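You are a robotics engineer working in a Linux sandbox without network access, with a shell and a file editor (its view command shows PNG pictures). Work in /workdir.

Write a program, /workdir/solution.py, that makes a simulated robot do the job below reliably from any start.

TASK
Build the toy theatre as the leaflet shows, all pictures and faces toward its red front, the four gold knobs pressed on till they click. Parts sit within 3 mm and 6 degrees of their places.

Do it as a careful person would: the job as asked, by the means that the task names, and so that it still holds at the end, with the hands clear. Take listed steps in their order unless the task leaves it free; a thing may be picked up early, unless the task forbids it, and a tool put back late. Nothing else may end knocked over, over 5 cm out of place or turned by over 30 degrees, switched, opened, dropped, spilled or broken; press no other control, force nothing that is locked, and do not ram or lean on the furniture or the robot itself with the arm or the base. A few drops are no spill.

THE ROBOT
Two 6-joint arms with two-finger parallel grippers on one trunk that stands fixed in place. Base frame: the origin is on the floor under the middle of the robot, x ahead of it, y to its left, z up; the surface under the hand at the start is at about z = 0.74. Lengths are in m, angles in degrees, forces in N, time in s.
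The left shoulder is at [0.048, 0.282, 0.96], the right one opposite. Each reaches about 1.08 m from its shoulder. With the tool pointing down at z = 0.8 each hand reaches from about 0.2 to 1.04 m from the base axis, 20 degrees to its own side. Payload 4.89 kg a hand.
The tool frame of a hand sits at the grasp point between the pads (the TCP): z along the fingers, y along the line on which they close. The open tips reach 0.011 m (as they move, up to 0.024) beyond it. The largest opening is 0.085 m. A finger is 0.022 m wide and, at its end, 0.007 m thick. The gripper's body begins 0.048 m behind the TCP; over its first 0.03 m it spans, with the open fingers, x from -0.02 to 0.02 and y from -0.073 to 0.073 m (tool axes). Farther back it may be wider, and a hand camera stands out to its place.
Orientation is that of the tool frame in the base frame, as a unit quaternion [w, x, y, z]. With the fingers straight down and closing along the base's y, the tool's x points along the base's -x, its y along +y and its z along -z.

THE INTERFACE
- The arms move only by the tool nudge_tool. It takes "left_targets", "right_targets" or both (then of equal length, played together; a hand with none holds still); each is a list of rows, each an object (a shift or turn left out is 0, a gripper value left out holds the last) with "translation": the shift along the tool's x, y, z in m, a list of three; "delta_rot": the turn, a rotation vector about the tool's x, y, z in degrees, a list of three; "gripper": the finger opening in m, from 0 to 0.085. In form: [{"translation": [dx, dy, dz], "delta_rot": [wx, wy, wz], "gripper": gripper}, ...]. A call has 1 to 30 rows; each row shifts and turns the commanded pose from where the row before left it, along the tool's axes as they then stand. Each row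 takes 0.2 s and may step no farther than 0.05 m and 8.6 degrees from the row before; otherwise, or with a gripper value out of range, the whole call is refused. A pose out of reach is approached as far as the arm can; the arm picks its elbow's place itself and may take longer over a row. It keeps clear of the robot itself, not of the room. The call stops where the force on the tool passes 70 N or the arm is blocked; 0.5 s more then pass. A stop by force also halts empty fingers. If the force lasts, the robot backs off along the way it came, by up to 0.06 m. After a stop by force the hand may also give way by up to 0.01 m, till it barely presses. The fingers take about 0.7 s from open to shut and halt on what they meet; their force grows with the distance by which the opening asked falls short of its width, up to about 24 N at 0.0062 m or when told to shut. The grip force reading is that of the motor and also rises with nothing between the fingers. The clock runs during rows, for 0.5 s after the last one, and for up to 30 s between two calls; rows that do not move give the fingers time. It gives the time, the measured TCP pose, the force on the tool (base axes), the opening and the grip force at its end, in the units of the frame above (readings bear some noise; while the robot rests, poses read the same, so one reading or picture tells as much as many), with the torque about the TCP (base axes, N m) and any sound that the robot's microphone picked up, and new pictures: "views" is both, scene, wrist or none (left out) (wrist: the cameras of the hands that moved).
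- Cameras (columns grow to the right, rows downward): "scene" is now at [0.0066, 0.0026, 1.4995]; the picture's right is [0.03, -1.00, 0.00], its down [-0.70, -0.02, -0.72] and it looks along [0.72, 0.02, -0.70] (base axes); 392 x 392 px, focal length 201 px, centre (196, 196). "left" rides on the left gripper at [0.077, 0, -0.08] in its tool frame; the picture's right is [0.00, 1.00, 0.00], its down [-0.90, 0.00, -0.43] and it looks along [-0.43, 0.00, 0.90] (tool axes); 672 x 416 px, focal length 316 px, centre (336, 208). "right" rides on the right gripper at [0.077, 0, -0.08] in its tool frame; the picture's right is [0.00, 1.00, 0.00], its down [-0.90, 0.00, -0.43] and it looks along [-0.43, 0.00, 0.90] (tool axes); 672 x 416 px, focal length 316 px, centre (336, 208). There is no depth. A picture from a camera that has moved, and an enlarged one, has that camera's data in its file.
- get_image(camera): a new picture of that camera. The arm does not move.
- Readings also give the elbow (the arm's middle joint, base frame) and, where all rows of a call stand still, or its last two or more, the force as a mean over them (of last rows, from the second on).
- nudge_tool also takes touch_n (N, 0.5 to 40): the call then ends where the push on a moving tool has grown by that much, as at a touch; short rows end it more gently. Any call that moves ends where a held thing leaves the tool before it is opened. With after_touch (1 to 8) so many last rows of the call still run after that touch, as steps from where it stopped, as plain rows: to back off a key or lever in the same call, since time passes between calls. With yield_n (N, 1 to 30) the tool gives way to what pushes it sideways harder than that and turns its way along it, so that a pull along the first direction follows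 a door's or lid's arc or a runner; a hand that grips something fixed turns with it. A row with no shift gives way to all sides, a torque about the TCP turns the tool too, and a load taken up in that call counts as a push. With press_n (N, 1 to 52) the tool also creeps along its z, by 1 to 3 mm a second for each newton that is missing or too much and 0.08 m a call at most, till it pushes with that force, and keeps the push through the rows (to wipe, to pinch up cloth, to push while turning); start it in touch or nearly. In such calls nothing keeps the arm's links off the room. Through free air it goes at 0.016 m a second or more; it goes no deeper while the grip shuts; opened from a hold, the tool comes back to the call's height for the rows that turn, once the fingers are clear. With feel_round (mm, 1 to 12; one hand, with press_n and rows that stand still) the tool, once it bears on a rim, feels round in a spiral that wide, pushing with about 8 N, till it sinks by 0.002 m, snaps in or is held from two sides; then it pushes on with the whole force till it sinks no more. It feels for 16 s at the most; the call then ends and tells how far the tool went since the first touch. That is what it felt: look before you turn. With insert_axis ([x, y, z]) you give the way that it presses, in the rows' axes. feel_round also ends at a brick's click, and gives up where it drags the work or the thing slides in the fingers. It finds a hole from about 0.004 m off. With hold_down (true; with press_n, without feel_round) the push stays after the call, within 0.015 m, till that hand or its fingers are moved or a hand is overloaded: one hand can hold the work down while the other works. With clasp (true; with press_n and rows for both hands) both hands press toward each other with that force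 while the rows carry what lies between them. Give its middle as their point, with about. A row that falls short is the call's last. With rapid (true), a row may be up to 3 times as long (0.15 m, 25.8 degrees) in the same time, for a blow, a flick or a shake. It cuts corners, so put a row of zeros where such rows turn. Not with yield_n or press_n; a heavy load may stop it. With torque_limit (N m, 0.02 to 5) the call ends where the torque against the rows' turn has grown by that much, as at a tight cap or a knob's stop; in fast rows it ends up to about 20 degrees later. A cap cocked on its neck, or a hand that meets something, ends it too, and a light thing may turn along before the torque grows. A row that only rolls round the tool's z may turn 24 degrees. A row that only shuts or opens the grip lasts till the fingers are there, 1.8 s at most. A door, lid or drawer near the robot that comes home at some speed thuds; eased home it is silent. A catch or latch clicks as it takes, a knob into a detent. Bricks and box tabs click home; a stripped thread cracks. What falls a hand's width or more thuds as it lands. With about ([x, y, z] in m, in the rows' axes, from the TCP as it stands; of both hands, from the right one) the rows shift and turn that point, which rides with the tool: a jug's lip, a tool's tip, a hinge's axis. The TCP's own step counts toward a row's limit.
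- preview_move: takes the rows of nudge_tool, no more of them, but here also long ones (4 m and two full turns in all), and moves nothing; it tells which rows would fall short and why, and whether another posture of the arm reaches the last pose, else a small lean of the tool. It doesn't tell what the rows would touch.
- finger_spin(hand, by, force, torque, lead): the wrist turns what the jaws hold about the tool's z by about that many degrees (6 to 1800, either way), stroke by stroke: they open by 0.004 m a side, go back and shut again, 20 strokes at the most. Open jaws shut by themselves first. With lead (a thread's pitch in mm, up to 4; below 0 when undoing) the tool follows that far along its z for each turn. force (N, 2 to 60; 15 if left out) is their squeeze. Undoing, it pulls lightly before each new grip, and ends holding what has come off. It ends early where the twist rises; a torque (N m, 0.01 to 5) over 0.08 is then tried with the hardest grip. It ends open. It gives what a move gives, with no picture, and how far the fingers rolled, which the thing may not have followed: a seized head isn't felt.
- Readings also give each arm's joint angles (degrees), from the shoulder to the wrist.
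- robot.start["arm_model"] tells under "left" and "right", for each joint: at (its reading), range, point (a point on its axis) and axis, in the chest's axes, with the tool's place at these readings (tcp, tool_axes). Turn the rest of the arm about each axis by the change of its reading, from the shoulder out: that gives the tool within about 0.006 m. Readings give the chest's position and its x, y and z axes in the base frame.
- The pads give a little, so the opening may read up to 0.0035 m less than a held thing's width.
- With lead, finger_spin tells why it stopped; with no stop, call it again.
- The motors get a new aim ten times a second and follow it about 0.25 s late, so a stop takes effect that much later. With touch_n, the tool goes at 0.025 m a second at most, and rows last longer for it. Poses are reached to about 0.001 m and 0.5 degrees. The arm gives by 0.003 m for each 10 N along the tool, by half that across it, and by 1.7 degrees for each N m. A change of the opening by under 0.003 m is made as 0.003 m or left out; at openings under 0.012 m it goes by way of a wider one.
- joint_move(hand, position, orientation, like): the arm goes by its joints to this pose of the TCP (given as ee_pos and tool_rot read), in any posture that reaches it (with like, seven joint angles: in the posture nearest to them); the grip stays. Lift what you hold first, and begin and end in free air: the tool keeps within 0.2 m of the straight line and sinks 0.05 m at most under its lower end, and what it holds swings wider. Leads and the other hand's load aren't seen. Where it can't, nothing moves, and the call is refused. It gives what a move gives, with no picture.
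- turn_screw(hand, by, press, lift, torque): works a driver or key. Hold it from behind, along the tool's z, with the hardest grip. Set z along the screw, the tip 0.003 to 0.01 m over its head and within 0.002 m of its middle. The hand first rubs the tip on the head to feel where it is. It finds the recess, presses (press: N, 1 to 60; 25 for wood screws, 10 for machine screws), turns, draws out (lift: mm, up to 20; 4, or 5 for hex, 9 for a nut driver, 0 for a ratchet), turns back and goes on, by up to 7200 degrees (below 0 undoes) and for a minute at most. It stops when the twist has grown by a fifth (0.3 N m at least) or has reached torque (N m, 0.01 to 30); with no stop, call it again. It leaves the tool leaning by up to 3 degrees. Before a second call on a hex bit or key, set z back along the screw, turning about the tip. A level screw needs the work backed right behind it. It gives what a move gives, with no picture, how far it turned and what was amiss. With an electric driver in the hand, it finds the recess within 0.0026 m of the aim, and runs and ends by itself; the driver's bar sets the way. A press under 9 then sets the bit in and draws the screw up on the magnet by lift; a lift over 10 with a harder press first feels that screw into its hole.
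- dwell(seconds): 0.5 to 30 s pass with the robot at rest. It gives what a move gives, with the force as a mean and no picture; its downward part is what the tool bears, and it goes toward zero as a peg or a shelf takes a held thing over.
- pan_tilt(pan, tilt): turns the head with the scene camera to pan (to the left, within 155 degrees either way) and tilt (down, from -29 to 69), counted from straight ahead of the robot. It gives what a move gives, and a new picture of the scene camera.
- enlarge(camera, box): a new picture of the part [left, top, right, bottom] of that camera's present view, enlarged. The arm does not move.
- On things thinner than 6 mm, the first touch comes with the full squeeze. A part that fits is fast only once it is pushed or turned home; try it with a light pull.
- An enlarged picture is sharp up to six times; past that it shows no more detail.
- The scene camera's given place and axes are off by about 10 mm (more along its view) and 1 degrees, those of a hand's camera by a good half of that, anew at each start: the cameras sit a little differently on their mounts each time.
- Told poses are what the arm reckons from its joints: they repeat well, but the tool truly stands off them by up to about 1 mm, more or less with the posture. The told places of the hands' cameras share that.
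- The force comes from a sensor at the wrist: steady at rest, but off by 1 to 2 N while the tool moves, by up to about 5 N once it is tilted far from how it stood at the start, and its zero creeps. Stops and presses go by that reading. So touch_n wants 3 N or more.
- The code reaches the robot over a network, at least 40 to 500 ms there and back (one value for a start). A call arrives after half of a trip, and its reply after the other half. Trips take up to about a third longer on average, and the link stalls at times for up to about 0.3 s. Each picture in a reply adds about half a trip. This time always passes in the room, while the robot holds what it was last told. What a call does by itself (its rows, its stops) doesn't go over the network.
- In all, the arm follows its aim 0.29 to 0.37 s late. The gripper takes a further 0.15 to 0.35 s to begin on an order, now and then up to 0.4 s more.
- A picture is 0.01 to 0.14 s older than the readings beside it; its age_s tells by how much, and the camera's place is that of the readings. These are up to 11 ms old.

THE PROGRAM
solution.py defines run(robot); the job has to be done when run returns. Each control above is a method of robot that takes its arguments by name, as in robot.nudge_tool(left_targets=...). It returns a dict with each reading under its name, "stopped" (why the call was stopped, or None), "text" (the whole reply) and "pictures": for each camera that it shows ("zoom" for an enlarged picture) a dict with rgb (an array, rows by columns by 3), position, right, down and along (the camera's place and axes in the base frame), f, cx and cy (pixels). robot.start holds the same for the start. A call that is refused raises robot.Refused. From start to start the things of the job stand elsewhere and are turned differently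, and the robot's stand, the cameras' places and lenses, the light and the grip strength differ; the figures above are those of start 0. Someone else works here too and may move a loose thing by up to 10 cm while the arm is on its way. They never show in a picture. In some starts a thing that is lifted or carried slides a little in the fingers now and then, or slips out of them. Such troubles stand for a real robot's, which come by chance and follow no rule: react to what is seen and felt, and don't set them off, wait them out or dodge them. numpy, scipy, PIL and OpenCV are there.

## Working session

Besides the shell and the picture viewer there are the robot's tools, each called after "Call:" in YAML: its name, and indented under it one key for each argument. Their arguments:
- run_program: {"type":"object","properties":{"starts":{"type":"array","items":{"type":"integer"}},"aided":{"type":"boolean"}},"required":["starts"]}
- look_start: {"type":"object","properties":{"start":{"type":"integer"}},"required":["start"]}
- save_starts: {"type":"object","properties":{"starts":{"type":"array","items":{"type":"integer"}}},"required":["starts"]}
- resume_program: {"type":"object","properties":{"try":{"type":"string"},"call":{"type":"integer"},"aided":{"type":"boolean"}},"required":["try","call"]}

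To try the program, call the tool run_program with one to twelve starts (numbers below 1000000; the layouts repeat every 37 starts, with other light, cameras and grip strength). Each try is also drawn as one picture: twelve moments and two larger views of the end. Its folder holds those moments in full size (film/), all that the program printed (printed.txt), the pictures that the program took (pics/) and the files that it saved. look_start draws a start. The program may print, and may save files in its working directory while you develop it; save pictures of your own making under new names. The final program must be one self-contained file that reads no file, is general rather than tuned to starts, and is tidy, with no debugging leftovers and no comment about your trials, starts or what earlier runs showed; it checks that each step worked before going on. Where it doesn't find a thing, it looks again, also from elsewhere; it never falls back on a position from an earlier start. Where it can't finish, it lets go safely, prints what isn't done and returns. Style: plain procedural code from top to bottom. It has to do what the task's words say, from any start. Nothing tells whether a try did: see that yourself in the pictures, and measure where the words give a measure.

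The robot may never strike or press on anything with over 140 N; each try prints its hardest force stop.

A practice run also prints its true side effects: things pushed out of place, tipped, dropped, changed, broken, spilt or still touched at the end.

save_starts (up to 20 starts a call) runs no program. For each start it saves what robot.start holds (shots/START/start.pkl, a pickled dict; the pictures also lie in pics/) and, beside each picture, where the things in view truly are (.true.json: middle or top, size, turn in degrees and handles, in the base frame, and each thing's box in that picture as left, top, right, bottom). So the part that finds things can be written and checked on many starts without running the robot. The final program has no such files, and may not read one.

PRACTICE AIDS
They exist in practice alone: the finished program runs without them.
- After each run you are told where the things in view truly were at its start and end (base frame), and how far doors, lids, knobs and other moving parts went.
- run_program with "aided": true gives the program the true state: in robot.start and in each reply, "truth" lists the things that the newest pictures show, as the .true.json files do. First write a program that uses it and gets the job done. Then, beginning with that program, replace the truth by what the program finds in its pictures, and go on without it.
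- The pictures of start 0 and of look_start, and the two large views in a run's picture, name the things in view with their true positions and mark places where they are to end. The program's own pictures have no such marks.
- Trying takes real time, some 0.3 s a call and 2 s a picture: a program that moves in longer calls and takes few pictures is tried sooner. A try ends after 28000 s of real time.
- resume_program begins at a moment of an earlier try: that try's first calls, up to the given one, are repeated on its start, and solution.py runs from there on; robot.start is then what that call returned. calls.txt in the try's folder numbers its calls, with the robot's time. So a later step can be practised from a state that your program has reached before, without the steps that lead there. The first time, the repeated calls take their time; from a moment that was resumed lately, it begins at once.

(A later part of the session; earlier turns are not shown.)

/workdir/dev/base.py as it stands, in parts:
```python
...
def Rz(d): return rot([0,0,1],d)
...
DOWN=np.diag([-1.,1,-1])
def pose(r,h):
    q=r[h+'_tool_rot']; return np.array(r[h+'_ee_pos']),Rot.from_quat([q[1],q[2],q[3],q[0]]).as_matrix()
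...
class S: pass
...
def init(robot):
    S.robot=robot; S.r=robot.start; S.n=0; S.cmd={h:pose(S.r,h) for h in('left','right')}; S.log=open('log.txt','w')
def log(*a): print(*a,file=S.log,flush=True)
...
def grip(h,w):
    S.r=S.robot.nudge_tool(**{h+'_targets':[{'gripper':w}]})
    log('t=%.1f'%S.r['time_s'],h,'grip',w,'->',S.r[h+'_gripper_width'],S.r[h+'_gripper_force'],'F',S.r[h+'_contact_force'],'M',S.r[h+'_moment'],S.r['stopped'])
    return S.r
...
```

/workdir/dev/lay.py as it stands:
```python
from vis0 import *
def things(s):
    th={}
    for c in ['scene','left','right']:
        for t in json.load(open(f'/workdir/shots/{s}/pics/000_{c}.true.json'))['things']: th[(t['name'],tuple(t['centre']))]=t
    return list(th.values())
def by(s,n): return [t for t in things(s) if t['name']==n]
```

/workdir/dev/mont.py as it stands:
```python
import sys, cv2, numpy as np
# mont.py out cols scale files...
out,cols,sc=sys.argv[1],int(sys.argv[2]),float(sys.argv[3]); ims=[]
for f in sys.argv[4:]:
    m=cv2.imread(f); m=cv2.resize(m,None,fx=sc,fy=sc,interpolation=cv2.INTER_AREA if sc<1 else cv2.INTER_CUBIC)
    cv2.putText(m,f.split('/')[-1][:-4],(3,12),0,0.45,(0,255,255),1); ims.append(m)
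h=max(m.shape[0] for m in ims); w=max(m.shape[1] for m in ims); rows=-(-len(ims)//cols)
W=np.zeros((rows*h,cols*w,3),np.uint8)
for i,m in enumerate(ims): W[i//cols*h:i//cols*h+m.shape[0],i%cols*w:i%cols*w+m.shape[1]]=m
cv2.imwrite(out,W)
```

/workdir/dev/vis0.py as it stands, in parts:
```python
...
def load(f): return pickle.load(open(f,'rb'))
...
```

View /workdir/start0/pics/000_scene.png

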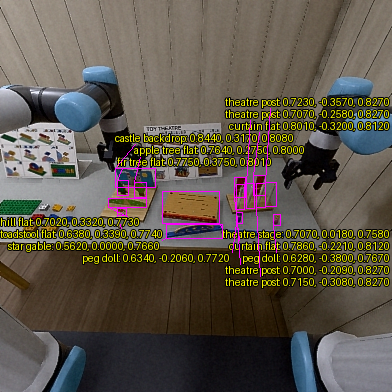

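```bash
cd /workdir; ls pics; ls runs; ls runs/005_start0 | tr '\n' ' '; echo; ls runs/006_start0 | tr '\n' ' '; cat dev/e6.py; cat shots/0/pics/000_scene.true.json | head -c 3000
```

```text
all0.png
all1.png
leaf4.png
m.png
m2.png
three.png
002_start1
003_start0
004_start0
005_start0
006_start0
007_start1
008_start1
009_start1
apple3_grip.pkl apple3_grip.png apple3_lift.pkl apple3_lift.png apple3_o.pkl apple3_o.png apple3_own.pkl apple3_own.png apple3_oz.pkl apple3_oz.png apple3_pre.pkl apple3_pre.png apple3_sc.pkl apple3_sc.png calls.txt castle4_grip.pkl castle4_grip.png castle4_lift.pkl castle4_lift.png castle4_o.pkl castle4_o.png castle4_own.pkl castle4_own.png castle4_oz.pkl castle4_oz.png castle4_pre.pkl castle4_pre.png castle4_sc.pkl castle4_sc.png curtain0_grip.pkl curtain0_grip.png curtain0_lift.pkl curtain0_lift.png curtain0_o.pkl curtain0_o.png curtain0_own.pkl curtain0_own.png curtain0_oz.pkl curtain0_oz.png curtain0_pre.pkl curtain0_pre.png curtain0_sc.pkl curtain0_sc.png film film.png fir2_grip.pkl fir2_grip.png fir2_lift.pkl fir2_lift.png fir2_o.pkl fir2_o.png fir2_own.pkl fir2_own.png fir2_oz.pkl fir2_oz.png fir2_pre.pkl fir2_pre.png fir2_sc.pkl fir2_sc.png hill1_grip.pkl hill1_grip.png hill1_lift.pkl hill1_lift.png hill1_o.pkl hill1_o.png hill1_own.pkl hill1_own.png hill1_oz.pkl hill1_oz.png hill1_pre.pkl hill1_pre.png hill1_sc.pkl hill1_sc.png left_rk0.pkl left_rk0.png left_rk1.pkl left_rk1.png left_rk2.pkl left_rk2.png left_rk3.pkl left_rk3.png left_rk4.pkl left_rk4.png left_rk5.pkl left_rk5.png left_rk6.pkl left_rk6.png left_rk7.pkl left_rk7.png left_rkz0.pkl left_rkz0.png left_rkz1.pkl left_rkz1.png left_rkz2.pkl left_rkz2.png left_rkz3.pkl left_rkz3.png left_rkz4.pkl left_rkz4.png left_rkz5.pkl left_rkz5.png left_rkz6.pkl left_rkz6.png left_rkz7.pkl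 left_rkz7.png left_st0.pkl left_st0.png left_st1.pkl left_st1.png left_st2.pkl left_st2.png left_st3.pkl left_st3.png left_st4.pkl left_st4.png left_st5.pkl left_st5.png left_st6.pkl left_st6.png left_stz0.pkl left_stz0.png left_stz1.pkl left_stz1.png left_stz2.pkl left_stz2.png left_stz3.pkl left_stz3.png left_stz4.pkl left_stz4.png left_stz5.pkl left_stz5.png left_stz6.pkl left_stz6.png log.txt peg2_grip.pkl peg2_grip.png peg2_lift.pkl peg2_lift.png peg2_o.pkl peg2_o.png peg2_own.pkl peg2_own.png peg2_oz.pkl peg2_oz.png peg2_pre.pkl peg2_pre.png peg2_sc.pkl peg2_sc.png peg3_grip.pkl peg3_grip.png peg3_lift.pkl peg3_lift.png peg3_o.pkl peg3_o.png peg3_own.pkl peg3_own.png peg3_oz.pkl peg3_oz.png peg3_pre.pkl peg3_pre.png peg3_sc.pkl peg3_sc.png peg4_grip.pkl peg4_grip.png peg4_lift.pkl peg4_lift.png peg4_o.pkl peg4_o.png peg4_own.pkl peg4_own.png peg4_oz.pkl peg4_oz.png peg4_pre.pkl peg4_pre.png peg4_sc.pkl peg4_sc.png pics printed.txt right_rk0.pkl right_rk0.png right_rk1.pkl right_rk1.png right_rk2.pkl right_rk2.png right_rk3.pkl right_rk3.png right_rk4.pkl right_rk4.png right_rk5.pkl right_rk5.png right_rk6.pkl right_rk6.png right_rk7.pkl right_rk7.png right_rkz0.pkl right_rkz0.png right_rkz1.pkl right_rkz1.png right_rkz2.pkl right_rkz2.png right_rkz3.pkl right_rkz3.png right_rkz4.pkl right_rkz4.png right_rkz5.pkl right_rkz5.png right_rkz6.pkl right_rkz6.png right_rkz7.pkl right_rkz7.png right_st0.pkl right_st0.png right_st1.pkl right_st1.png right_st2.pkl right_st2.png right_st3.pkl right_st3.png right_st4.pkl right_st4.png right_st5.pkl right_st5.png right_st6.pkl right_st6.png right_stz0.pkl right_stz0.png right_stz1.pkl right_stz1.png right_stz2.pkl right_stz2.png right_stz3.pkl right_stz3.png right_stz4.pkl right_stz4.png right_stz5.pkl right_stz5.png right_stz6.pkl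 right_stz6.png scene0.pkl scene0.png scene1.pkl scene1.png solution.py star5_grip.pkl star5_grip.png star5_lift.pkl star5_lift.png star5_o.pkl star5_o.png star5_own.pkl star5_own.png star5_oz.pkl star5_oz.png star5_pre.pkl star5_pre.png star5_sc.pkl star5_sc.png theatre1_grip.pkl theatre1_grip.png theatre1_lift.pkl theatre1_lift.png theatre1_o.pkl theatre1_o.png theatre1_own.pkl theatre1_own.png theatre1_oz.pkl theatre1_oz.png theatre1_pre.pkl theatre1_pre.png theatre1_sc.pkl theatre1_sc.png toadstool0_grip.pkl toadstool0_grip.png toadstool0_lift.pkl toadstool0_lift.png toadstool0_o.pkl toadstool0_o.png toadstool0_own.pkl toadstool0_own.png toadstool0_oz.pkl toadstool0_oz.png toadstool0_pre.pkl toadstool0_pre.png toadstool0_sc.pkl toadstool0_sc.png 
calls.txt doll0_0.pkl doll0_0.png doll0_1.pkl doll0_1.png doll0_2.pkl doll0_2.png doll0_z0.pkl doll0_z0.png doll0_z1.pkl doll0_z1.png doll0_z2.pkl doll0_z2.png doll1_0.pkl doll1_0.png doll1_1.pkl doll1_1.png doll1_2.pkl doll1_2.png doll1_z0.pkl doll1_z0.png doll1_z1.pkl doll1_z1.png doll1_z2.pkl doll1_z2.png doll2_0.pkl doll2_0.png doll2_z0.pkl doll2_z0.png end.pkl end.png film film.png hand_front30.pkl hand_front30.png hand_front4.pkl hand_front4.png hand_front85.pkl hand_front85.png hand_side.pkl hand_side.png knobs0.pkl knobs0.png knobs1.pkl knobs1.png knobs2.pkl knobs2.png knobs_z0.pkl knobs_z0.png knobs_z1.pkl knobs_z1.png knobs_z2.pkl knobs_z2.png log.txt pegs0.pkl pegs0.png pegs1.pkl pegs1.png pegs2.pkl pegs2.png pegs3.pkl pegs3.png pegs_z0.pkl pegs_z0.png pegs_z1.pkl pegs_z1.png pegs_z2.pkl pegs_z2.png pegs_z3.pkl pegs_z3.png pics post0.pkl post0.png post_z0.pkl post_z0.png post_z1.pkl post_z1.png printed.txt solution.py def jm(h,p,R):
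    q=Rot.from_matrix(R).as_quat(); t=S.r['time_s']
    S.r=S.robot.joint_move(hand=h,position=[float(x) for x in p],orientation=[float(x) for x in q[[3,0,1,2]]]); S.cmd[h]=(np.array(p),R)
    log('jm',round(S.r['time_s']-t,2),S.r['stopped'],[l for l in S.r['text'].split('\n') if not l.startswith(('left_','right_','chest','head','time','left joints','right joints','truth'))])
def run(robot):
    init(robot); h='left'; rng=np.random.default_rng(0); D=[]
    P=np.array([0.7,0.12,1.0]); R0=Rz(20)@DOWN
    jm(h,P,R0)
    def rec(mode,pic=True):
        C=None
        if pic: q=robot.get_image(camera=h)['pictures'][h]; C=np.c_[q['right'],q['down'],q['along'],q['position']]
        D.append((mode,S.cmd[h],np.array(S.r[h+'_ee_pos']),C,S.r[h+'_tool_rot'],S.r[h+'_joint angles'],S.r[h+'_elbow']))
    rec('start')
    for k in range(10):
        jm(h,P+[0.00013*k,-0.0002*k,0],R0); rec('x',k%4==0)
    for k in range(8):
        jm(h,P,Rz(0.1*k)@Ry(0.07*k)@R0); rec('r')
    for k in range(6):
        p=P+rng.uniform(-1,1,3)*1e-3; R=Rot.from_rotvec(np.radians(rng.uniform(-.6,.6,3))).as_matrix()@R0
        jm(h,p+[0,0,0.01],R); jm(h,p,R); rec('rand')
        up(h,-0.015,step=0.002,touch_n=5); rec('rdown')
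        up(h,-0.015,step=0.005,touch_n=5); rec('rdown')
    pickle.dump(D,open('D.pkl','wb'))
{"time_s": 0.0, "things": [{"name": "theatre stage", "centre": [0.707, 0.018, 0.758], "size": [0.26, 0.16, 0.036], "yaw": -96.0, "tilt": 0, "foot_top_z": [0.74, 0.776], "box": [162, 191, 219, 223]}, {"name": "toadstool flat", "centre": [0.638, 0.339, 0.774], "size": [0.038, 0.004, 0.055], "yaw": -96.0, "tilt": 0, "foot_top_z": [0.746, 0.801], "box": [117, 208, 126, 215]}, {"name": "hill flat", "centre": [0.702, 0.332, 0.773], "size": [0.19, 0.004, 0.054], "yaw": -96.0, "tilt": 0, "foot_top_z": [0.746, 0.8], "box": [108, 198, 146, 207]}, {"name": "fir tree flat", "centre": [0.775, 0.375, 0.801], "size": [0.056, 0.004, 0.11], "yaw": -96.0, "tilt": 2, "foot_top_z": [0.746, 0.857], "box": [117, 180, 128, 195]}, {"name": "apple tree flat", "centre": [0.764, 0.275, 0.8], "size": [0.056, 0.004, 0.108], "yaw": -96.0, "tilt": 3, "foot_top_z": [0.746, 0.854], "box": [134, 182, 146, 197]}, {"name": "castle backdrop", "centre": [0.844, 0.317, 0.808], "size": [0.19, 0.004, 0.124], "yaw": -96.0, "tilt": 3, "foot_top_z": [0.746, 0.87], "box": [115, 168, 155, 187]}, {"name": "curtain flat", "centre": [0.786, -0.221, 0.812], "size": [0.04, 0.004, 0.132], "yaw": -81.0, "tilt": 3, "foot_top_z": [0.746, 0.878], "box": [234, 177, 245, 197]}, {"name": "curtain flat", "centre": [0.801, -0.32, 0.812], "size": [0.04, 0.004, 0.132], "yaw": -81.0, "tilt": 3, "foot_top_z": [0.746, 0.878], "box": [253, 175, 265, 195]}, {"name": "peg doll", "centre": [0.628, -0.38, 0.767], "size": [0.024, 0.024, 0.055], "yaw": -161.0, "tilt": 0, "foot_top_z": [0.74, 0.795], "box": [273, 214, 280, 225]}, {"name": "peg doll", "centre": [0.634, -0.206, 0.772], "size": [0.024, 0.024, 0.064], "yaw": -160.0, "tilt": 0, "foot_top_z":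 [0.74, 0.804], "box": [236, 212, 242, 223]}, {"name": "peg doll", "centre": [0.87, -0.342, 0.766], "size": [0.024, 0.024, 0.052], "yaw": -72.0, "tilt": 0, "foot_top_z": [0.74, 0.792]}, {"name": "theatre post", "centre": [0.7, -0.209, 0.827], "size": [0.014, 0.014, 0.163], "yaw": -81.0, "tilt": 0, "foot_top_z": [0.746, 0.909], "box": [236, 184, 244, 209]}, {"name": "theatre post", "centre": [0.707, -0.258, 0.827], "size": [0.014, 0.014, 0.163], "yaw": -81.0, "tilt": 0, "foot_top_z": [0.746, 0.909], "box": [246, 183, 254, 208]}, {"name": "theatre post", "centre": [0.715, -0.308, 0.827], "size": [0.014, 0.014, 0.163], "yaw": -81.0, "tilt": 0, "foot_top_z": [0.746, 0.909], "box": [256, 183, 265, 207]}, {"name": "theatre post", "centre": [0.723, -0.357, 0.827], "size": [0.014, 0.014, 0.163], "yaw": -81.0, "tilt": 0, "foot_top_z": [0.746, 0.909], "box": [265, 182, 276, 206]}, {"name": "star gable", "centre": [0.562, 0.0, 0.766], "size": [0.254, 0.022, 0.052], "yaw": -79.0, "tilt": 0, "foot_top_z": [0.74, 0.792], "box": [166, 224, 222, 238]}]}
```

View /workdir/pics/all0.png

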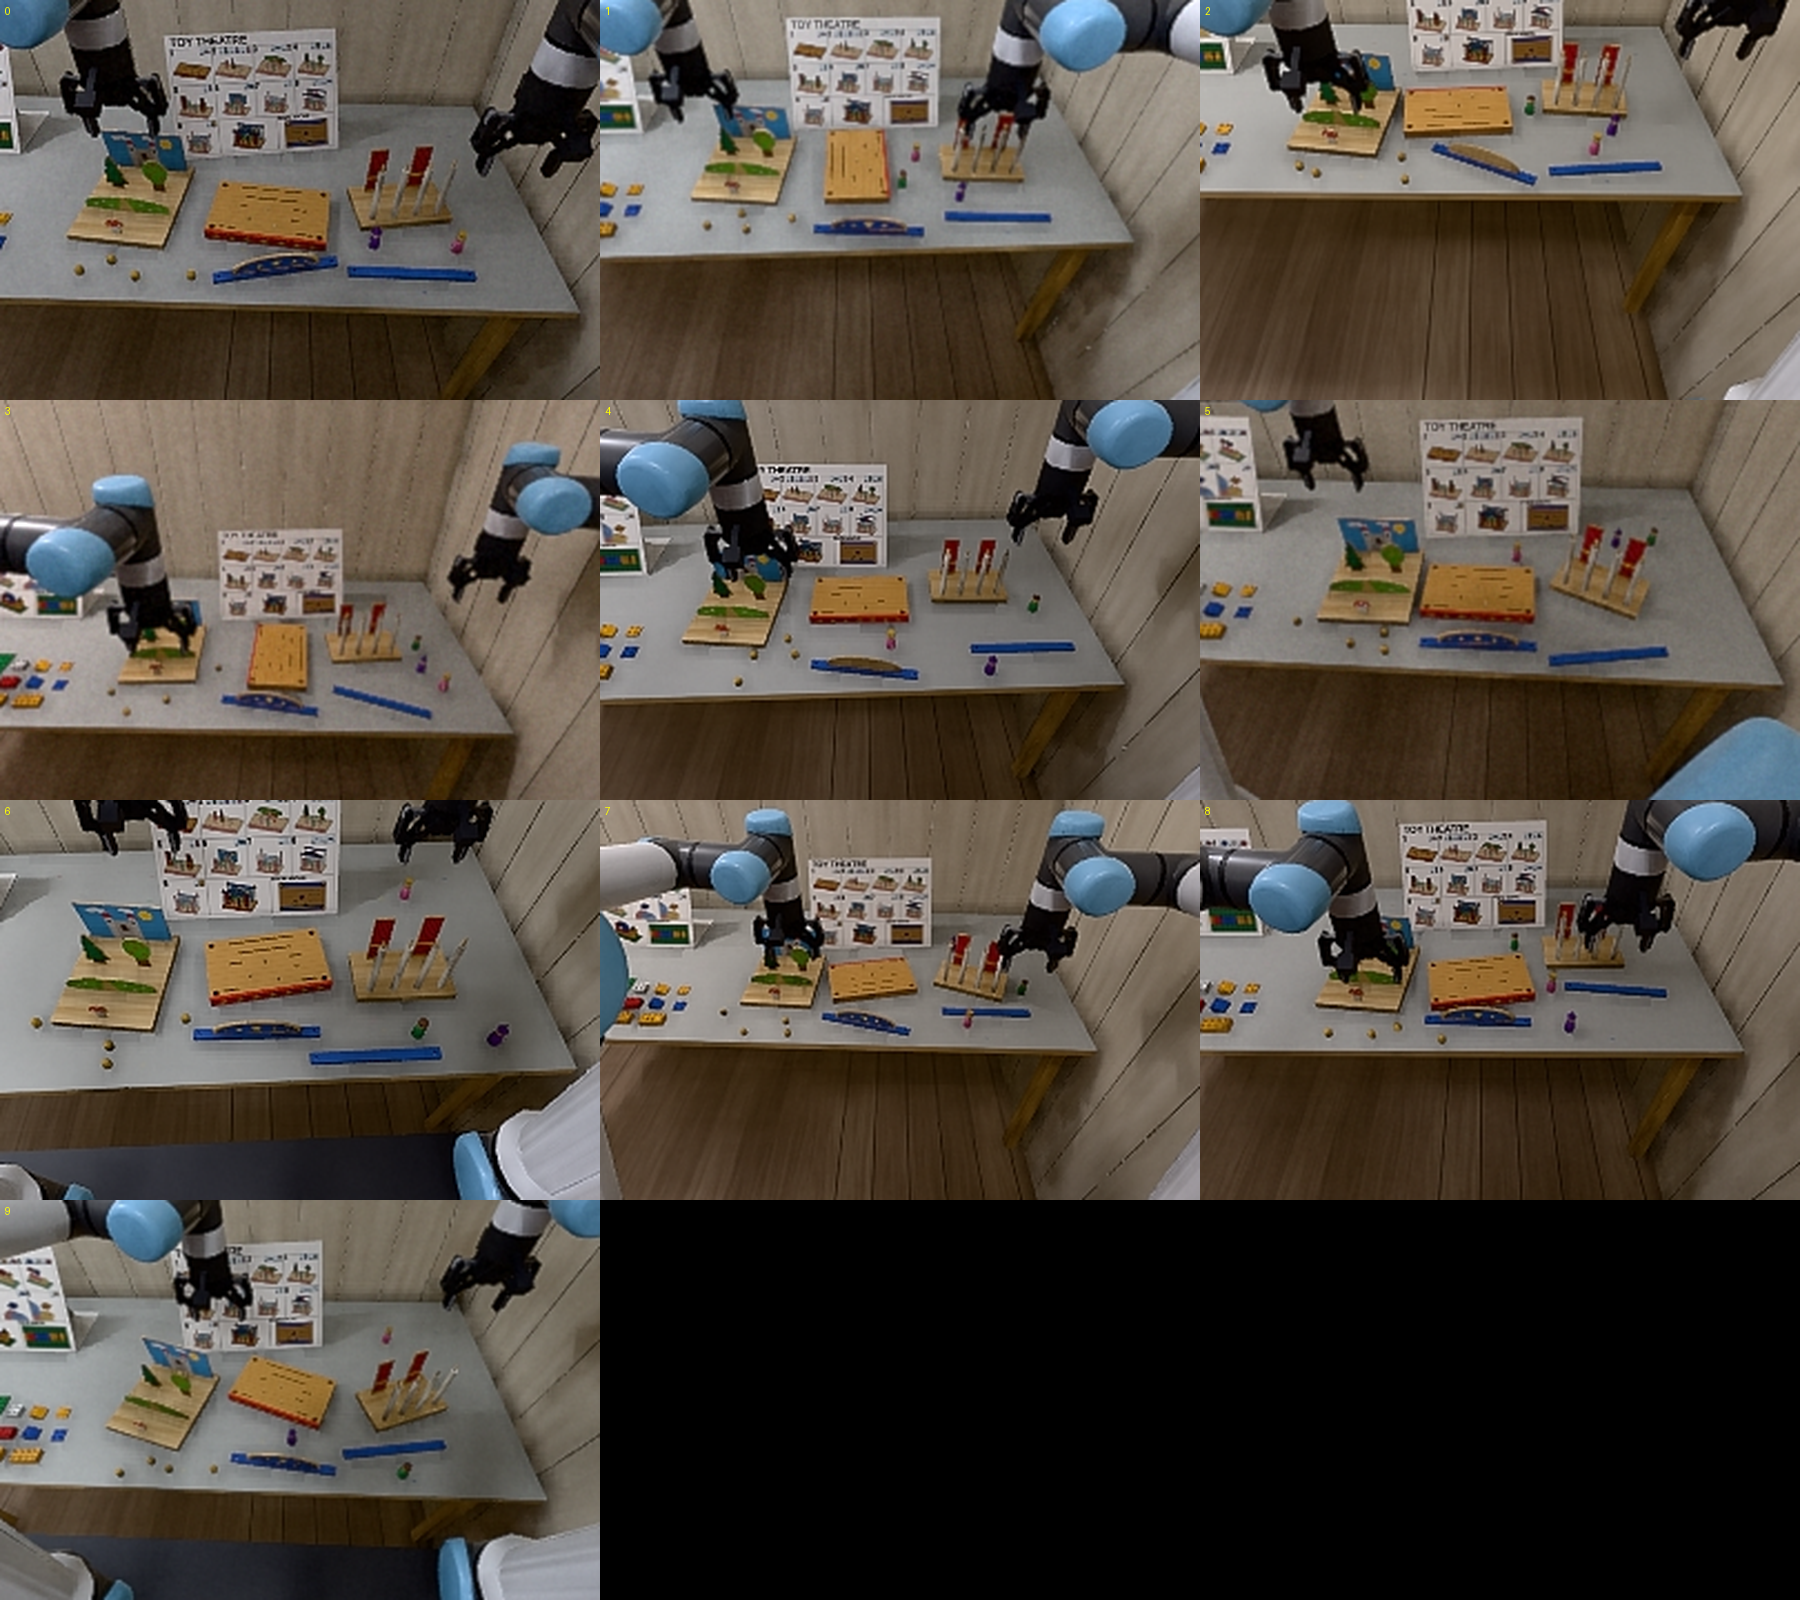

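```bash
cd /workdir/runs/005_start0; python ../../dev/mont.py ../../pics/m.png 2 1 left_st0.png left_rk0.png right_rk0.png left_rk3.png right_st3.png right_rk4.png
```

```text
(no output)
```

View /workdir/pics/m.png

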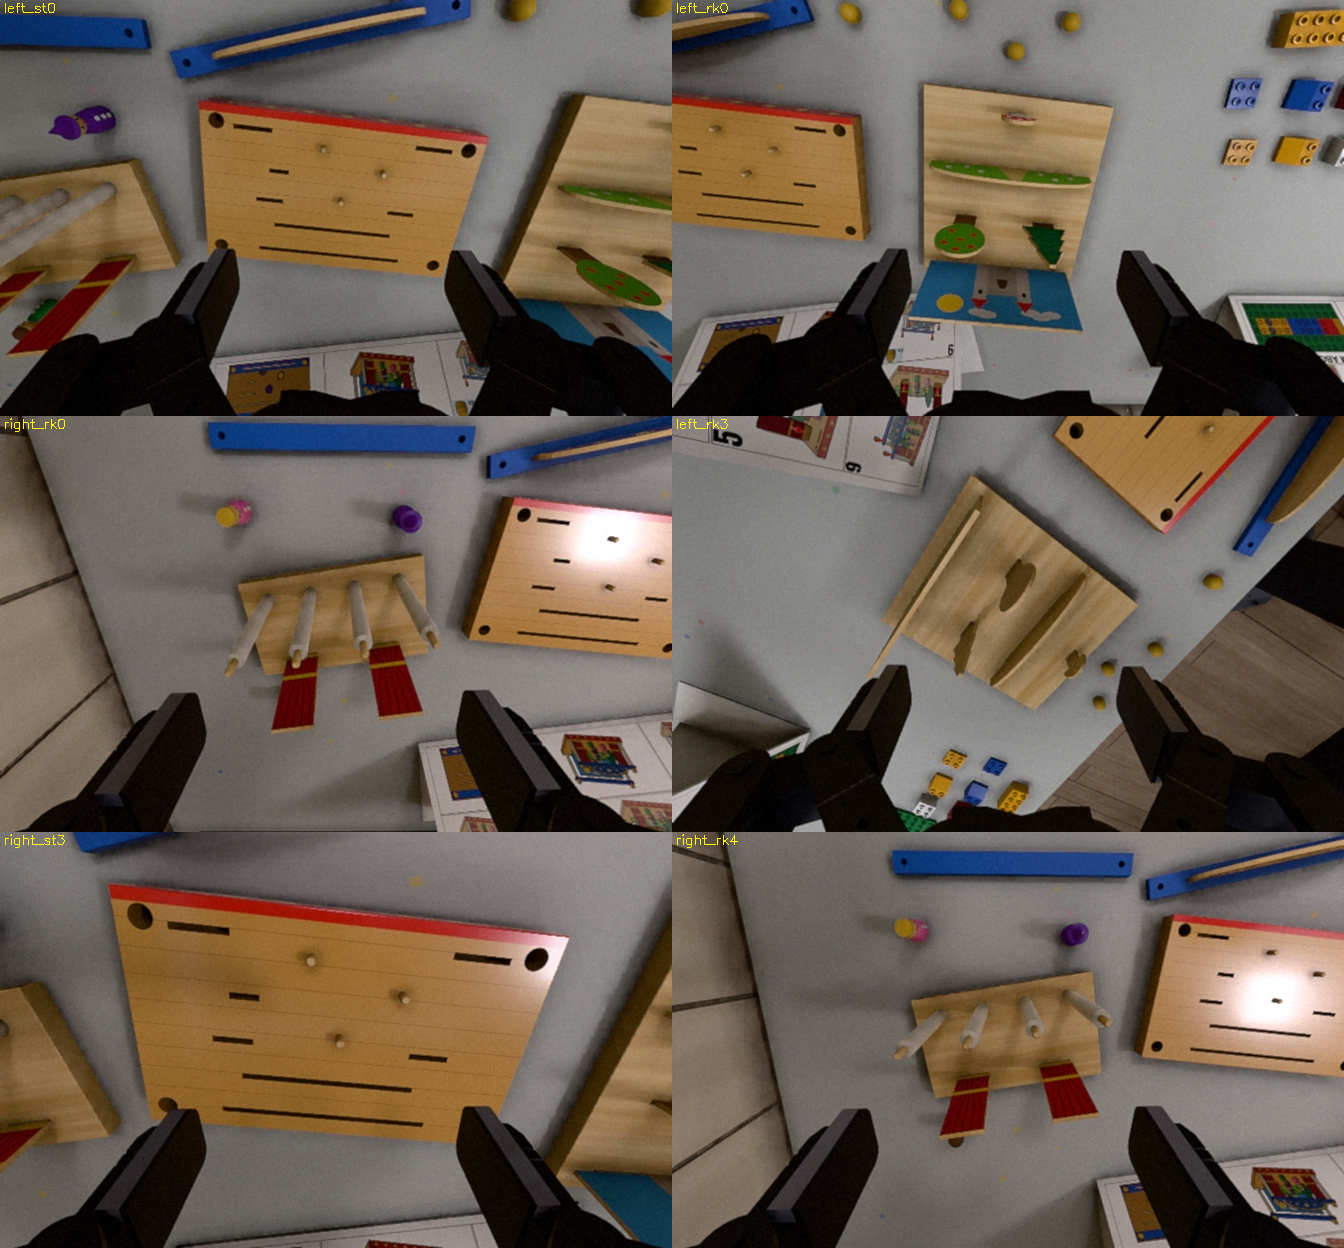

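View /workdir/pics/leaf4.png

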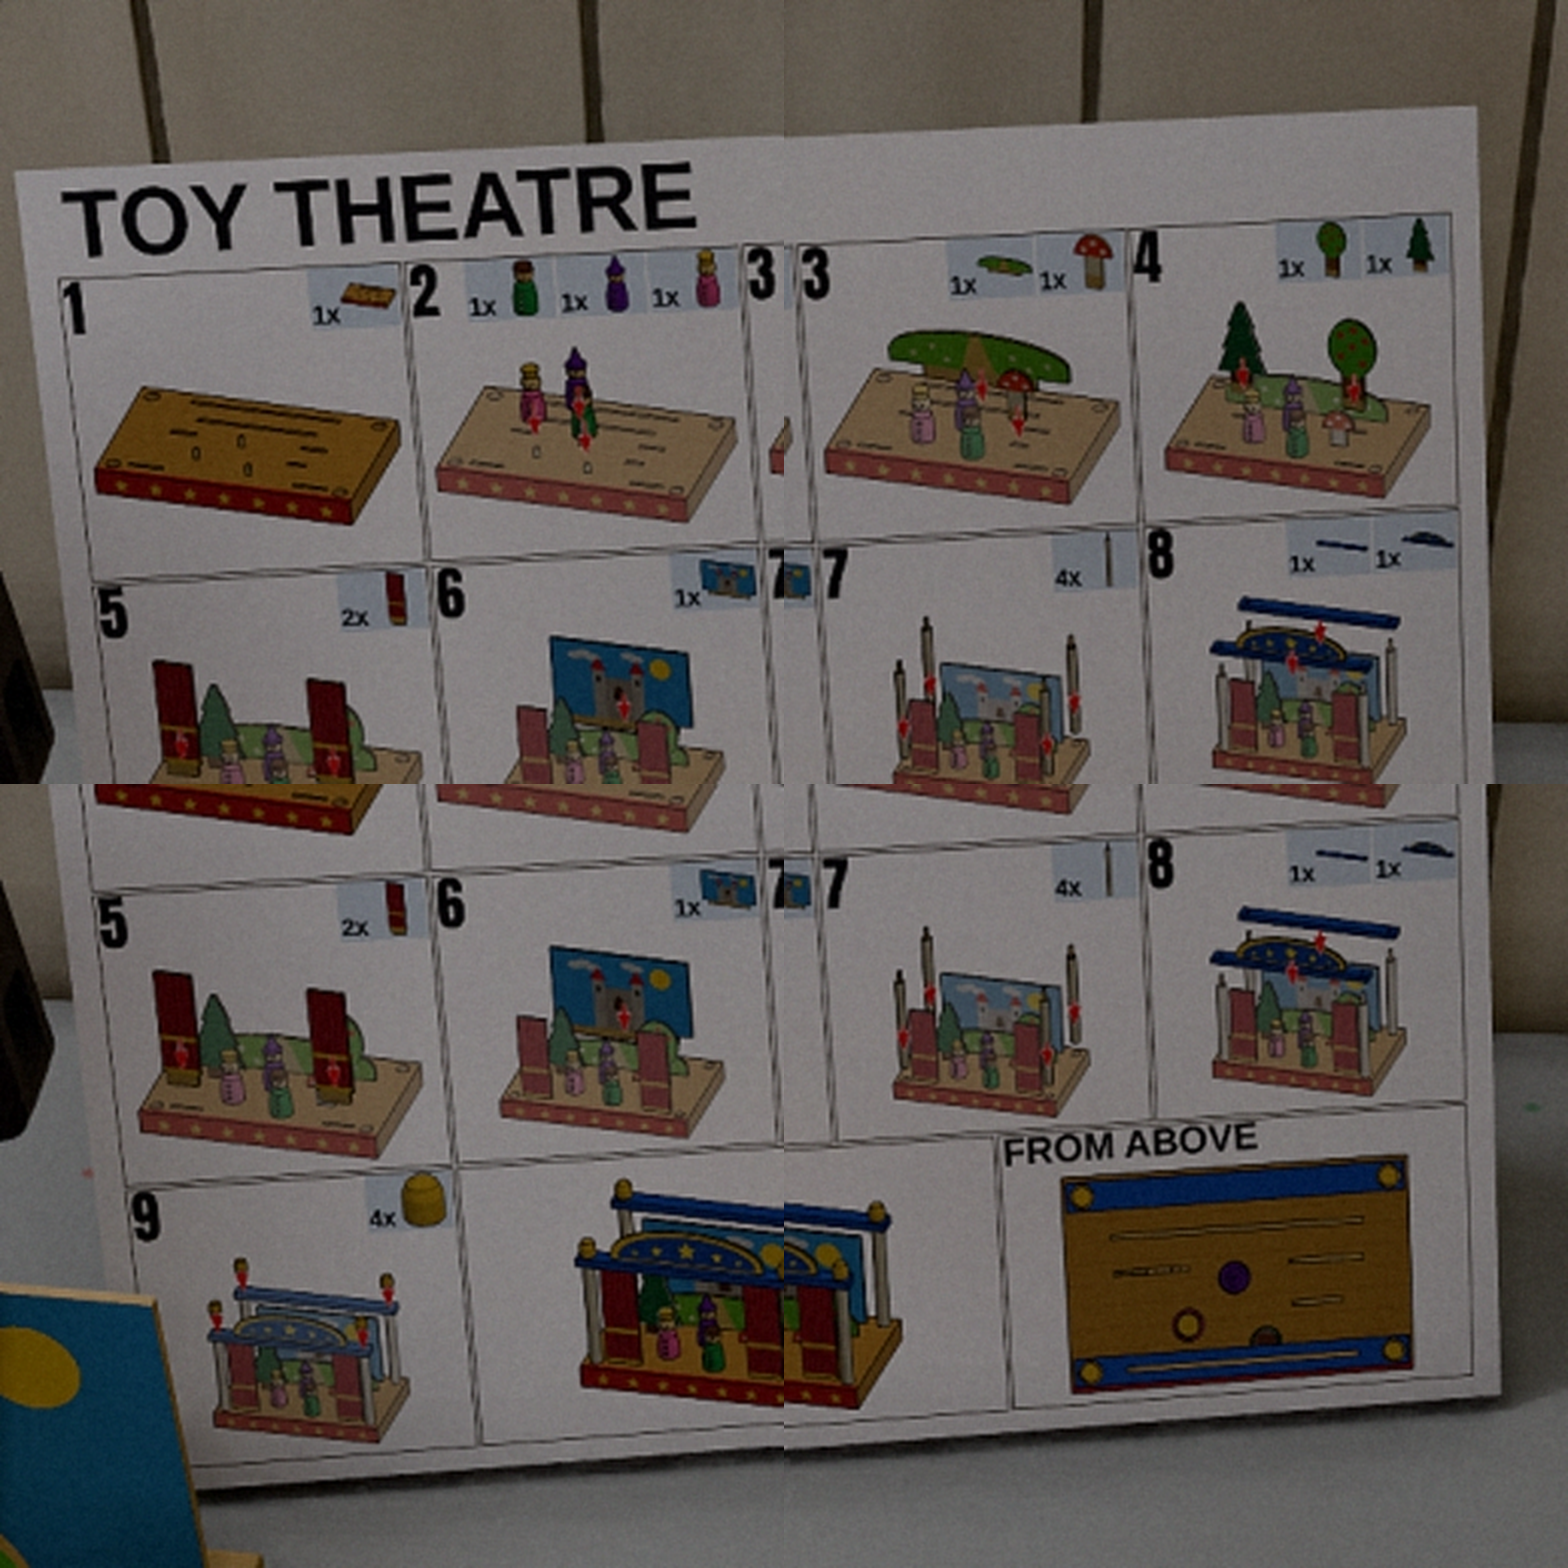

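```bash
cd /workdir/dev; cat > t9.py <<'E'
from lay import *
for s in range(20):
    st=by(s,'theatre stage'); 
    def f(n): return ' '.join('(%.2f,%.2f,%d)'%(t['centre'][0],t['centre'][1],t['yaw']) for t in by(s,n))
    print(s,'ST',f('theatre stage'),'| BD',f('castle backdrop'),'| CU',f('curtain flat'),'| G',f('star gable'),'| D',f('peg doll'))
print({t['name'] for s in range(20) for t in things(s)})
E
python t9.py; cat t7.py
```

```text
0 ST (0.71,0.02,-96) | BD (0.84,0.32,-96) | CU (0.79,-0.22,-81) (0.80,-0.32,-81) | G (0.56,0.00,-79) | D (0.63,-0.38,-161) (0.63,-0.21,-160) (0.87,-0.34,-72)
1 ST (0.80,0.01,0) | BD (0.91,0.28,-96) | CU (0.84,-0.28,-94) (0.84,-0.38,-94) | G (0.58,-0.02,-94) | D (0.83,-0.15,-96) (0.68,-0.25,-67) (0.73,-0.11,38)
2 ST (0.89,0.05,94) | BD (0.97,0.30,-97) | CU (1.00,-0.23,-95) (0.99,-0.33,-95) | G (0.72,-0.02,65) | D (0.76,-0.28,-8) (0.83,-0.33,101) (0.91,-0.14,-29)
3 ST (0.83,-0.01,177) | BD (0.95,0.34,-87) | CU (0.92,-0.21,-85) (0.93,-0.31,-85) | G (0.65,0.02,-99) | D (0.72,-0.45,-111) (0.79,-0.41,52) (0.88,-0.43,63)
4 ST (0.77,0.03,-91) | BD (0.85,0.34,-96) | CU (0.86,-0.23,-92) (0.86,-0.33,-92) | G (0.54,0.02,81) | D (0.61,-0.05,-79) (0.53,-0.28,120) (0.73,-0.44,11)
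5 ST (0.70,0.05,-91) | BD (0.82,0.30,-90) | CU (0.80,-0.22,-116) (0.76,-0.31,-116) | G (0.55,0.04,-90) | D (0.83,-0.04,-177)
6 ST (0.55,0.01,-83) | BD (0.64,0.32,-97) | CU (0.56,-0.23,-90) (0.56,-0.33,-90) | G (0.39,0.03,-91) | D (0.77,-0.35,-17) (0.35,-0.44,-32) (0.37,-0.29,-48)
7 ST (0.89,0.03,102) | BD (0.99,0.30,-93) | CU (0.96,-0.25,-110) (0.93,-0.35,-110) | G (0.71,0.04,-103) | D (0.71,-0.24,-161) (0.86,-0.43,94)
8 ST (0.80,0.02,-81) | BD (0.93,0.30,-96) | CU (0.97,-0.22,-88) (0.97,-0.32,-88) | G (0.67,0.02,-92) | D (0.78,-0.17,36) (0.65,-0.20,146) (0.95,-0.08,86)
9 ST (0.57,0.02,-111) | BD (0.62,0.31,-107) | CU (0.56,-0.24,-69) (0.60,-0.33,-69) | G (0.35,0.01,-96) | D (0.78,-0.30,19) (0.41,-0.01,166) (0.34,-0.27,75)
10 ST (0.85,0.07,4) | BD (0.93,0.33,-104) | CU (0.92,-0.28,-110) (0.88,-0.38,-110) | G (0.64,0.07,-71) | D (0.82,-0.14,-28) (0.94,-0.09,132) (0.76,-0.15,-128)
11 ST (0.85,0.01,175) | BD (0.95,0.26,-102) | CU (0.82,-0.25,-88) (0.83,-0.35,-88) | G (0.67,-0.04,-91) | D (0.89,-0.15,124) (0.76,-0.12,98) (0.59,-0.13,-135)
12 ST (0.85,0.01,-121) | BD (0.93,0.32,-96) | CU (0.93,-0.22,-84) (0.94,-0.32,-84) | G (0.67,0.05,-92) | D (1.05,-0.29,-174) (0.62,-0.09,-166) (0.75,-0.35,114)
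13 ST (0.79,-0.03,4) | BD (0.88,0.27,-84) | CU (0.84,-0.22,-77) (0.87,-0.31,-77) | G (0.60,-0.03,-89) | D (0.58,-0.29,75) (0.74,-0.47,-121) (0.69,-0.49,-11)
14 ST (0.78,-0.09,-92) | BD (0.90,0.22,-83) | CU (0.84,-0.35,-64) (0.88,-0.44,-64) | G (0.60,-0.04,-93) | D (0.96,-0.09,55) (0.68,-0.30,-166) (0.66,-0.09,119)
15 ST (0.74,0.08,-180) | BD (0.85,0.31,-97) | CU (0.84,-0.23,-120) (0.79,-0.32,-120) | G (0.56,-0.00,-81) | D (0.73,-0.48,135) (0.81,-0.43,92) (0.61,-0.35,-90)
16 ST (0.88,-0.05,-4) | BD (0.98,0.24,-103) | CU (0.99,-0.22,-78) (1.01,-0.32,-78) | G (0.69,-0.21,90) | D (0.90,0.07,95) (1.03,-0.44,109) (0.78,-0.18,-40)
17 ST (0.77,0.02,-142) | BD (0.90,0.32,-96) | CU (0.91,-0.23,-94) (0.91,-0.33,-94) | G (0.56,-0.11,85) | D (0.68,-0.25,-101) (0.75,-0.19,-36) (0.71,-0.33,-8)
18 ST (0.89,0.02,-180) | BD (0.98,0.34,-87) | CU (0.95,-0.24,-99) (0.94,-0.34,-99) | G (0.72,0.02,-92) | D (0.88,-0.43,-88) (0.74,-0.16,-85) (0.67,-0.16,-24)
19 ST (0.78,-0.03,-101) | BD (0.86,0.28,-93) | CU (0.87,-0.30,-92) (0.86,-0.40,-92) | G (0.58,0.00,-118) | D (0.73,-0.43,-10) (0.69,-0.28,83) (0.59,-0.17,148)
{'fir tree flat', 'hill flat', 'star gable', 'back bar', 'theatre post', 'castle backdrop', 'toadstool flat', 'curtain flat', 'peg doll', 'post knob', 'apple tree flat', 'theatre stage'}
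from lay import *
def marg(h,p,R):
    q,m=ik(h,np.array(p),R)
    if not(-66<q[4]<273 and q[1]<110 and q[3]<160 and 8<q[5]<168): return -1
    return m
def best(src,syaw,dst,dyaw,z0,z1,az,leans,arms=('left','right')):
    b=(-9,None)
    for h in arms:
        for a in az:
            for l in leans:
                G=Rz(a)@Ry(l)@DOWN
                m=min(marg(h,np.r_[src[:2],z0],Rz(syaw)@G),marg(h,np.r_[dst[:2],z1],Rz(dyaw)@G))
                if m>b[0]: b=(m,h,a,l)
    return b
for s in range(20):
    st=by(s,'theatre stage')[0]; c=np.array(st['centre']); Y=st['yaw']; at=lambda x,y:c+Rz(Y)@[x/1e3,y/1e3,0]
    posts=by(s,'theatre post'); pc=np.mean([p['centre'] for p in posts],0); cur=by(s,'curtain flat')
    out=f"{s:2d} st {c[0]:.2f} {c[1]:5.2f} {Y:5.0f} | rr {pc[0]:.2f} {pc[1]:5.2f} {posts[0]['yaw']:4.0f} |"
    for L in ([0],[-30,-15,0,15,30]):
        for n,xy in(('toadstool flat',(58,-22)),('hill flat',(0,36)),('fir tree flat',(-66,9)),('apple tree flat',(66,9)),('castle backdrop',(0,66))):
            t=by(s,n)[0]; z=t['foot_top_z'][1]+0.03; out+=' %4.0f'%(1e3*best(t['centre'],t['yaw'],at(*xy),Y,z,z,[0],L)[0])
        out+=' c'
        for xy in((-83,-60),(83,-60)): out+=' %4.0f'%(1e3*max(best(t['centre'],t['yaw'],at(*xy),Y,.91,.91,[0],L)[0] for t in cur))
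        out+=' |'
    out+=' pick c '+' '.join('%4.0f'%(1e3*marg('right',np.r_[t['centre'][:2],.9],DOWN)) for t in cur)+' b %4.0f'%(1e3*marg('left',np.r_[by(s,'castle backdrop')[0]['centre'][:2],.89],DOWN))
    out+=' posts'
    for xy in((-115,67),(115,67),(-115,-63),(115,-63)):
        p=at(*xy); d=p-[0.06,-0.42,0]; a=np.degrees(np.arctan2(d[1],d[0]))-8
        out+=' %4.0f'%(1e3*max(marg('right',np.r_[p[:2],.93],Rz(a)@Ry(-l)@DOWN) for l in(0,15,30,45)))
    print(out)
```

```bash
cd /workdir/dev; cat > e7.py <<'E'
def txt(r): return [l for l in r['text'].split('\n') if not l.startswith(('left_','right_','chest','head','time','left joints','right joints','truth'))]
def call(h,rows,tag,ref=None,**kw):
    t=S.r['time_s']; S.r=S.robot.nudge_tool(**{h+'_targets':rows},**kw); S.cmd[h]=pose(S.r,h); p=S.cmd[h][0]
    log('  ',tag,'dt %.1f'%(S.r['time_s']-t),'d',((p-ref)*1e3).round(1) if ref is not None else p,'F',S.r[h+'_contact_force'],'M',S.r[h+'_moment'],'w',S.r[h+'_gripper_width'],S.r['stopped'],txt(S.r)); return S.r
def quiet(f,*a,**k):
    L=S.log; S.log=open('/dev/null','w'); r=f(*a,**k); S.log=L
    if S.r['stopped']: log('   STOP',S.r['stopped'],txt(S.r))
    return r
def pick(h,p,R,open_=0.03):
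    quiet(travel,h,p+[0,0,0.06],R,z=1.0,grip=open_); quiet(move,h,[(p,R)],step=0.02); grip(h,0.0); quiet(up,h,0.03,step=0.01)
def tries(h,seat,R,depth,offs,press=12):
    quiet(travel,h,seat+[0,0,depth+0.006],R,z=1.04)
    for o in offs:
        log(' off',np.round(o,1))
        quiet(move,h,[(seat+np.r_[o,0]/1e3+[0,0,depth+0.005],R)],step=0.005)
        call(h,[{'translation':[0,0,0.002]}]*int((depth+0.008)/0.002),'touch',seat,touch_n=4)
        if S.cmd[h][0][2]-seat[2]>0.002:
            call(h,[{}]*2,'feel',seat,press_n=press,feel_round=4)
        call(h,[{}]*3,'rest',seat)
        if o is not offs[-1]:
            quiet(move,h,[(np.r_[S.cmd[h][0][:2],seat[2]+depth+0.005],R)],step=0.005)
    grip(h,S.r[h+'_gripper_width']+0.016); quiet(up,h,0.05,step=0.01)
    r=S.robot.enlarge(camera='scene',box=[155,165,225,235]); log('  truth',[(t['name'],t['centre'],t['yaw'],t['tilt']) for t in r['truth'] if abs(t['centre'][1]-0.018)<0.14 and t['centre'][0]>0.6])
def run(robot):
    init(robot)
    T=robot.start['truth']; T=T['things'] if isinstance(T,dict) else T
    def at(h,x,y,z):
        c=CAL[h]; return np.array(c[6:9])+Rz(c[9])@np.array([x,y-4,z])/1e3
    Y=CAL['right'][9]
    h='right'; log('doll')
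    pick(h,np.array([0.634,-0.206,0.740+0.034]),DOWN,0.05)
    tries(h,at(h,-4,0,34),Rz(Y+160)@DOWN,0.010,[np.array(o) for o in[(0,0),(1,0),(0,-2),(2,2),(0,0)]])
    quiet(travel,h,np.array([0.6,-0.3,1.05]),DOWN)
    h='left'; log('hill')
    pick(h,np.array([0.702,0.332,0.746+0.058]),Rz(-96)@DOWN,0.025)
    tries(h,at(h,0,36,58-14),Rz(Y)@DOWN,0.014,[np.array(o) for o in[(0,0),(1,0),(-2,0),(2,2),(0,0)]])
    log('castle')
    pick(h,np.array([0.847,0.317,0.746+0.125]),Rz(-96)@DOWN,0.025)
    tries(h,at(h,0,66,125-14),Rz(Y)@DOWN,0.014,[np.array(o) for o in[(0,0),(1,0),(-2,0),(2,2),(0,0)]])
    quiet(travel,h,np.array([0.6,0.3,1.05]),DOWN)
    h='right'
    for src,dst,offs in (((0.700,-0.209),(115,67),[(0,0),(1,0),(0,-2),(2,2),(0,0)]),((0.707,-0.258),(-115,67),[(0,0)])):
        log('post')
        pick(h,np.array([*src,0.746+0.14]),Rz(-81)@DOWN,0.035)
        tries(h,at(h,*dst,140-20),Rz(Y)@DOWN,0.020,[np.array(o) for o in offs])
    quiet(travel,h,np.array([0.6,-0.3,1.05]),DOWN)
    r=robot.get_image(camera='right'); log([t for t in r['truth'] if t['name']=='back bar'])
    quiet(travel,'left',np.array([0.55,0.3,1.0]),DOWN)
    r=robot.get_image(camera='left'); log([t for t in r['truth'] if t['name']=='post knob'])
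E
python - <<'E'
import pickle
c=pickle.load(open('/workdir/dev/cal0.pkl','rb'))
open('/workdir/dev/cal0.py','w').write('CAL='+repr({h:[round(float(x),6) for x in c[h]] for h in c})+'\n')
print(open('/workdir/dev/cal0.py').read())
E
cat base.py cal0.py e7.py > ../solution.py
```

```text
CAL={'left': [-0.004119, 0.004869, -0.013903, -0.007714, 0.008469, -0.009176, 0.710878, 0.018744, 0.76673, -96.15472], 'right': [0.001899, 0.001414, 0.009609, 0.003074, -0.000274, 0.009194, 0.710517, 0.017084, 0.766965, -96.226855]}
```

Call:
run_program:
  starts: [0]
  aided: true

```text
start 0: the program ran to its end; ended at 415 s after 142 calls; force stops 0; side effects: none; picture: runs/010_start0/film.png
truly, at the start (base frame, m): theatre stage middle [0.707, 0.018, 0.758], turned -96.0 degrees; toadstool flat middle [0.638, 0.339, 0.774], turned -96.0 degrees; hill flat middle [0.702, 0.332, 0.773], turned -96.0 degrees; fir tree flat middle [0.775, 0.375, 0.801], turned -96.0 degrees; apple tree flat middle [0.764, 0.275, 0.8], turned -96.0 degrees; castle backdrop middle [0.844, 0.317, 0.808], turned -96.0 degrees; curtain flat middle [0.786, -0.221, 0.812], turned -81.0 degrees; curtain flat middle [0.801, -0.32, 0.812], turned -81.0 degrees; peg doll middle [0.628, -0.38, 0.767], turned -161.0 degrees; peg doll middle [0.634, -0.206, 0.772], turned -160.0 degrees; peg doll middle [0.87, -0.342, 0.766], turned -72.0 degrees; theatre post middle [0.7, -0.209, 0.827], turned -81.0 degrees; theatre post middle [0.707, -0.258, 0.827], turned -81.0 degrees; theatre post middle [0.715, -0.308, 0.827], turned -81.0 degrees; theatre post middle [0.723, -0.357, 0.827], turned -81.0 degrees; star gable middle [0.562, 0.0, 0.766], turned -79.0 degrees
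truly, at the end (base frame, m): theatre stage middle [0.708, 0.02, 0.758], turned -97.0 degrees; toadstool flat middle [0.638, 0.339, 0.774], turned -96.0 degrees; hill flat middle [0.741, 0.016, 0.779], turned -97.0 degrees; fir tree flat middle [0.775, 0.375, 0.801], turned -96.0 degrees; apple tree flat middle [0.764, 0.275, 0.8], turned -96.0 degrees; castle backdrop middle [0.775, 0.012, 0.814], turned -97.0 degrees; curtain flat middle [0.786, -0.221, 0.812], turned -81.0 degrees; curtain flat middle [0.801, -0.32, 0.812], turned -81.0 degrees; peg doll middle [0.628, -0.38, 0.767], turned -161.0 degrees; peg doll middle [0.726, 0.069, 0.777], turned -11.0 degrees; theatre post middle [0.75, -0.034, 0.773], turned 178.0 degrees; theatre post middle [0.771, 0.071, 0.848], turned -95.0 degrees; theatre post middle [0.715, -0.307, 0.827], turned -81.0 degrees; theatre post middle [0.723, -0.357, 0.827], turned -81.0 degrees; star gable middle [0.562, 0.0, 0.766], turned -79.0 degrees; back bar middle [0.561, -0.272, 0.745], turned -91.0 degrees
```

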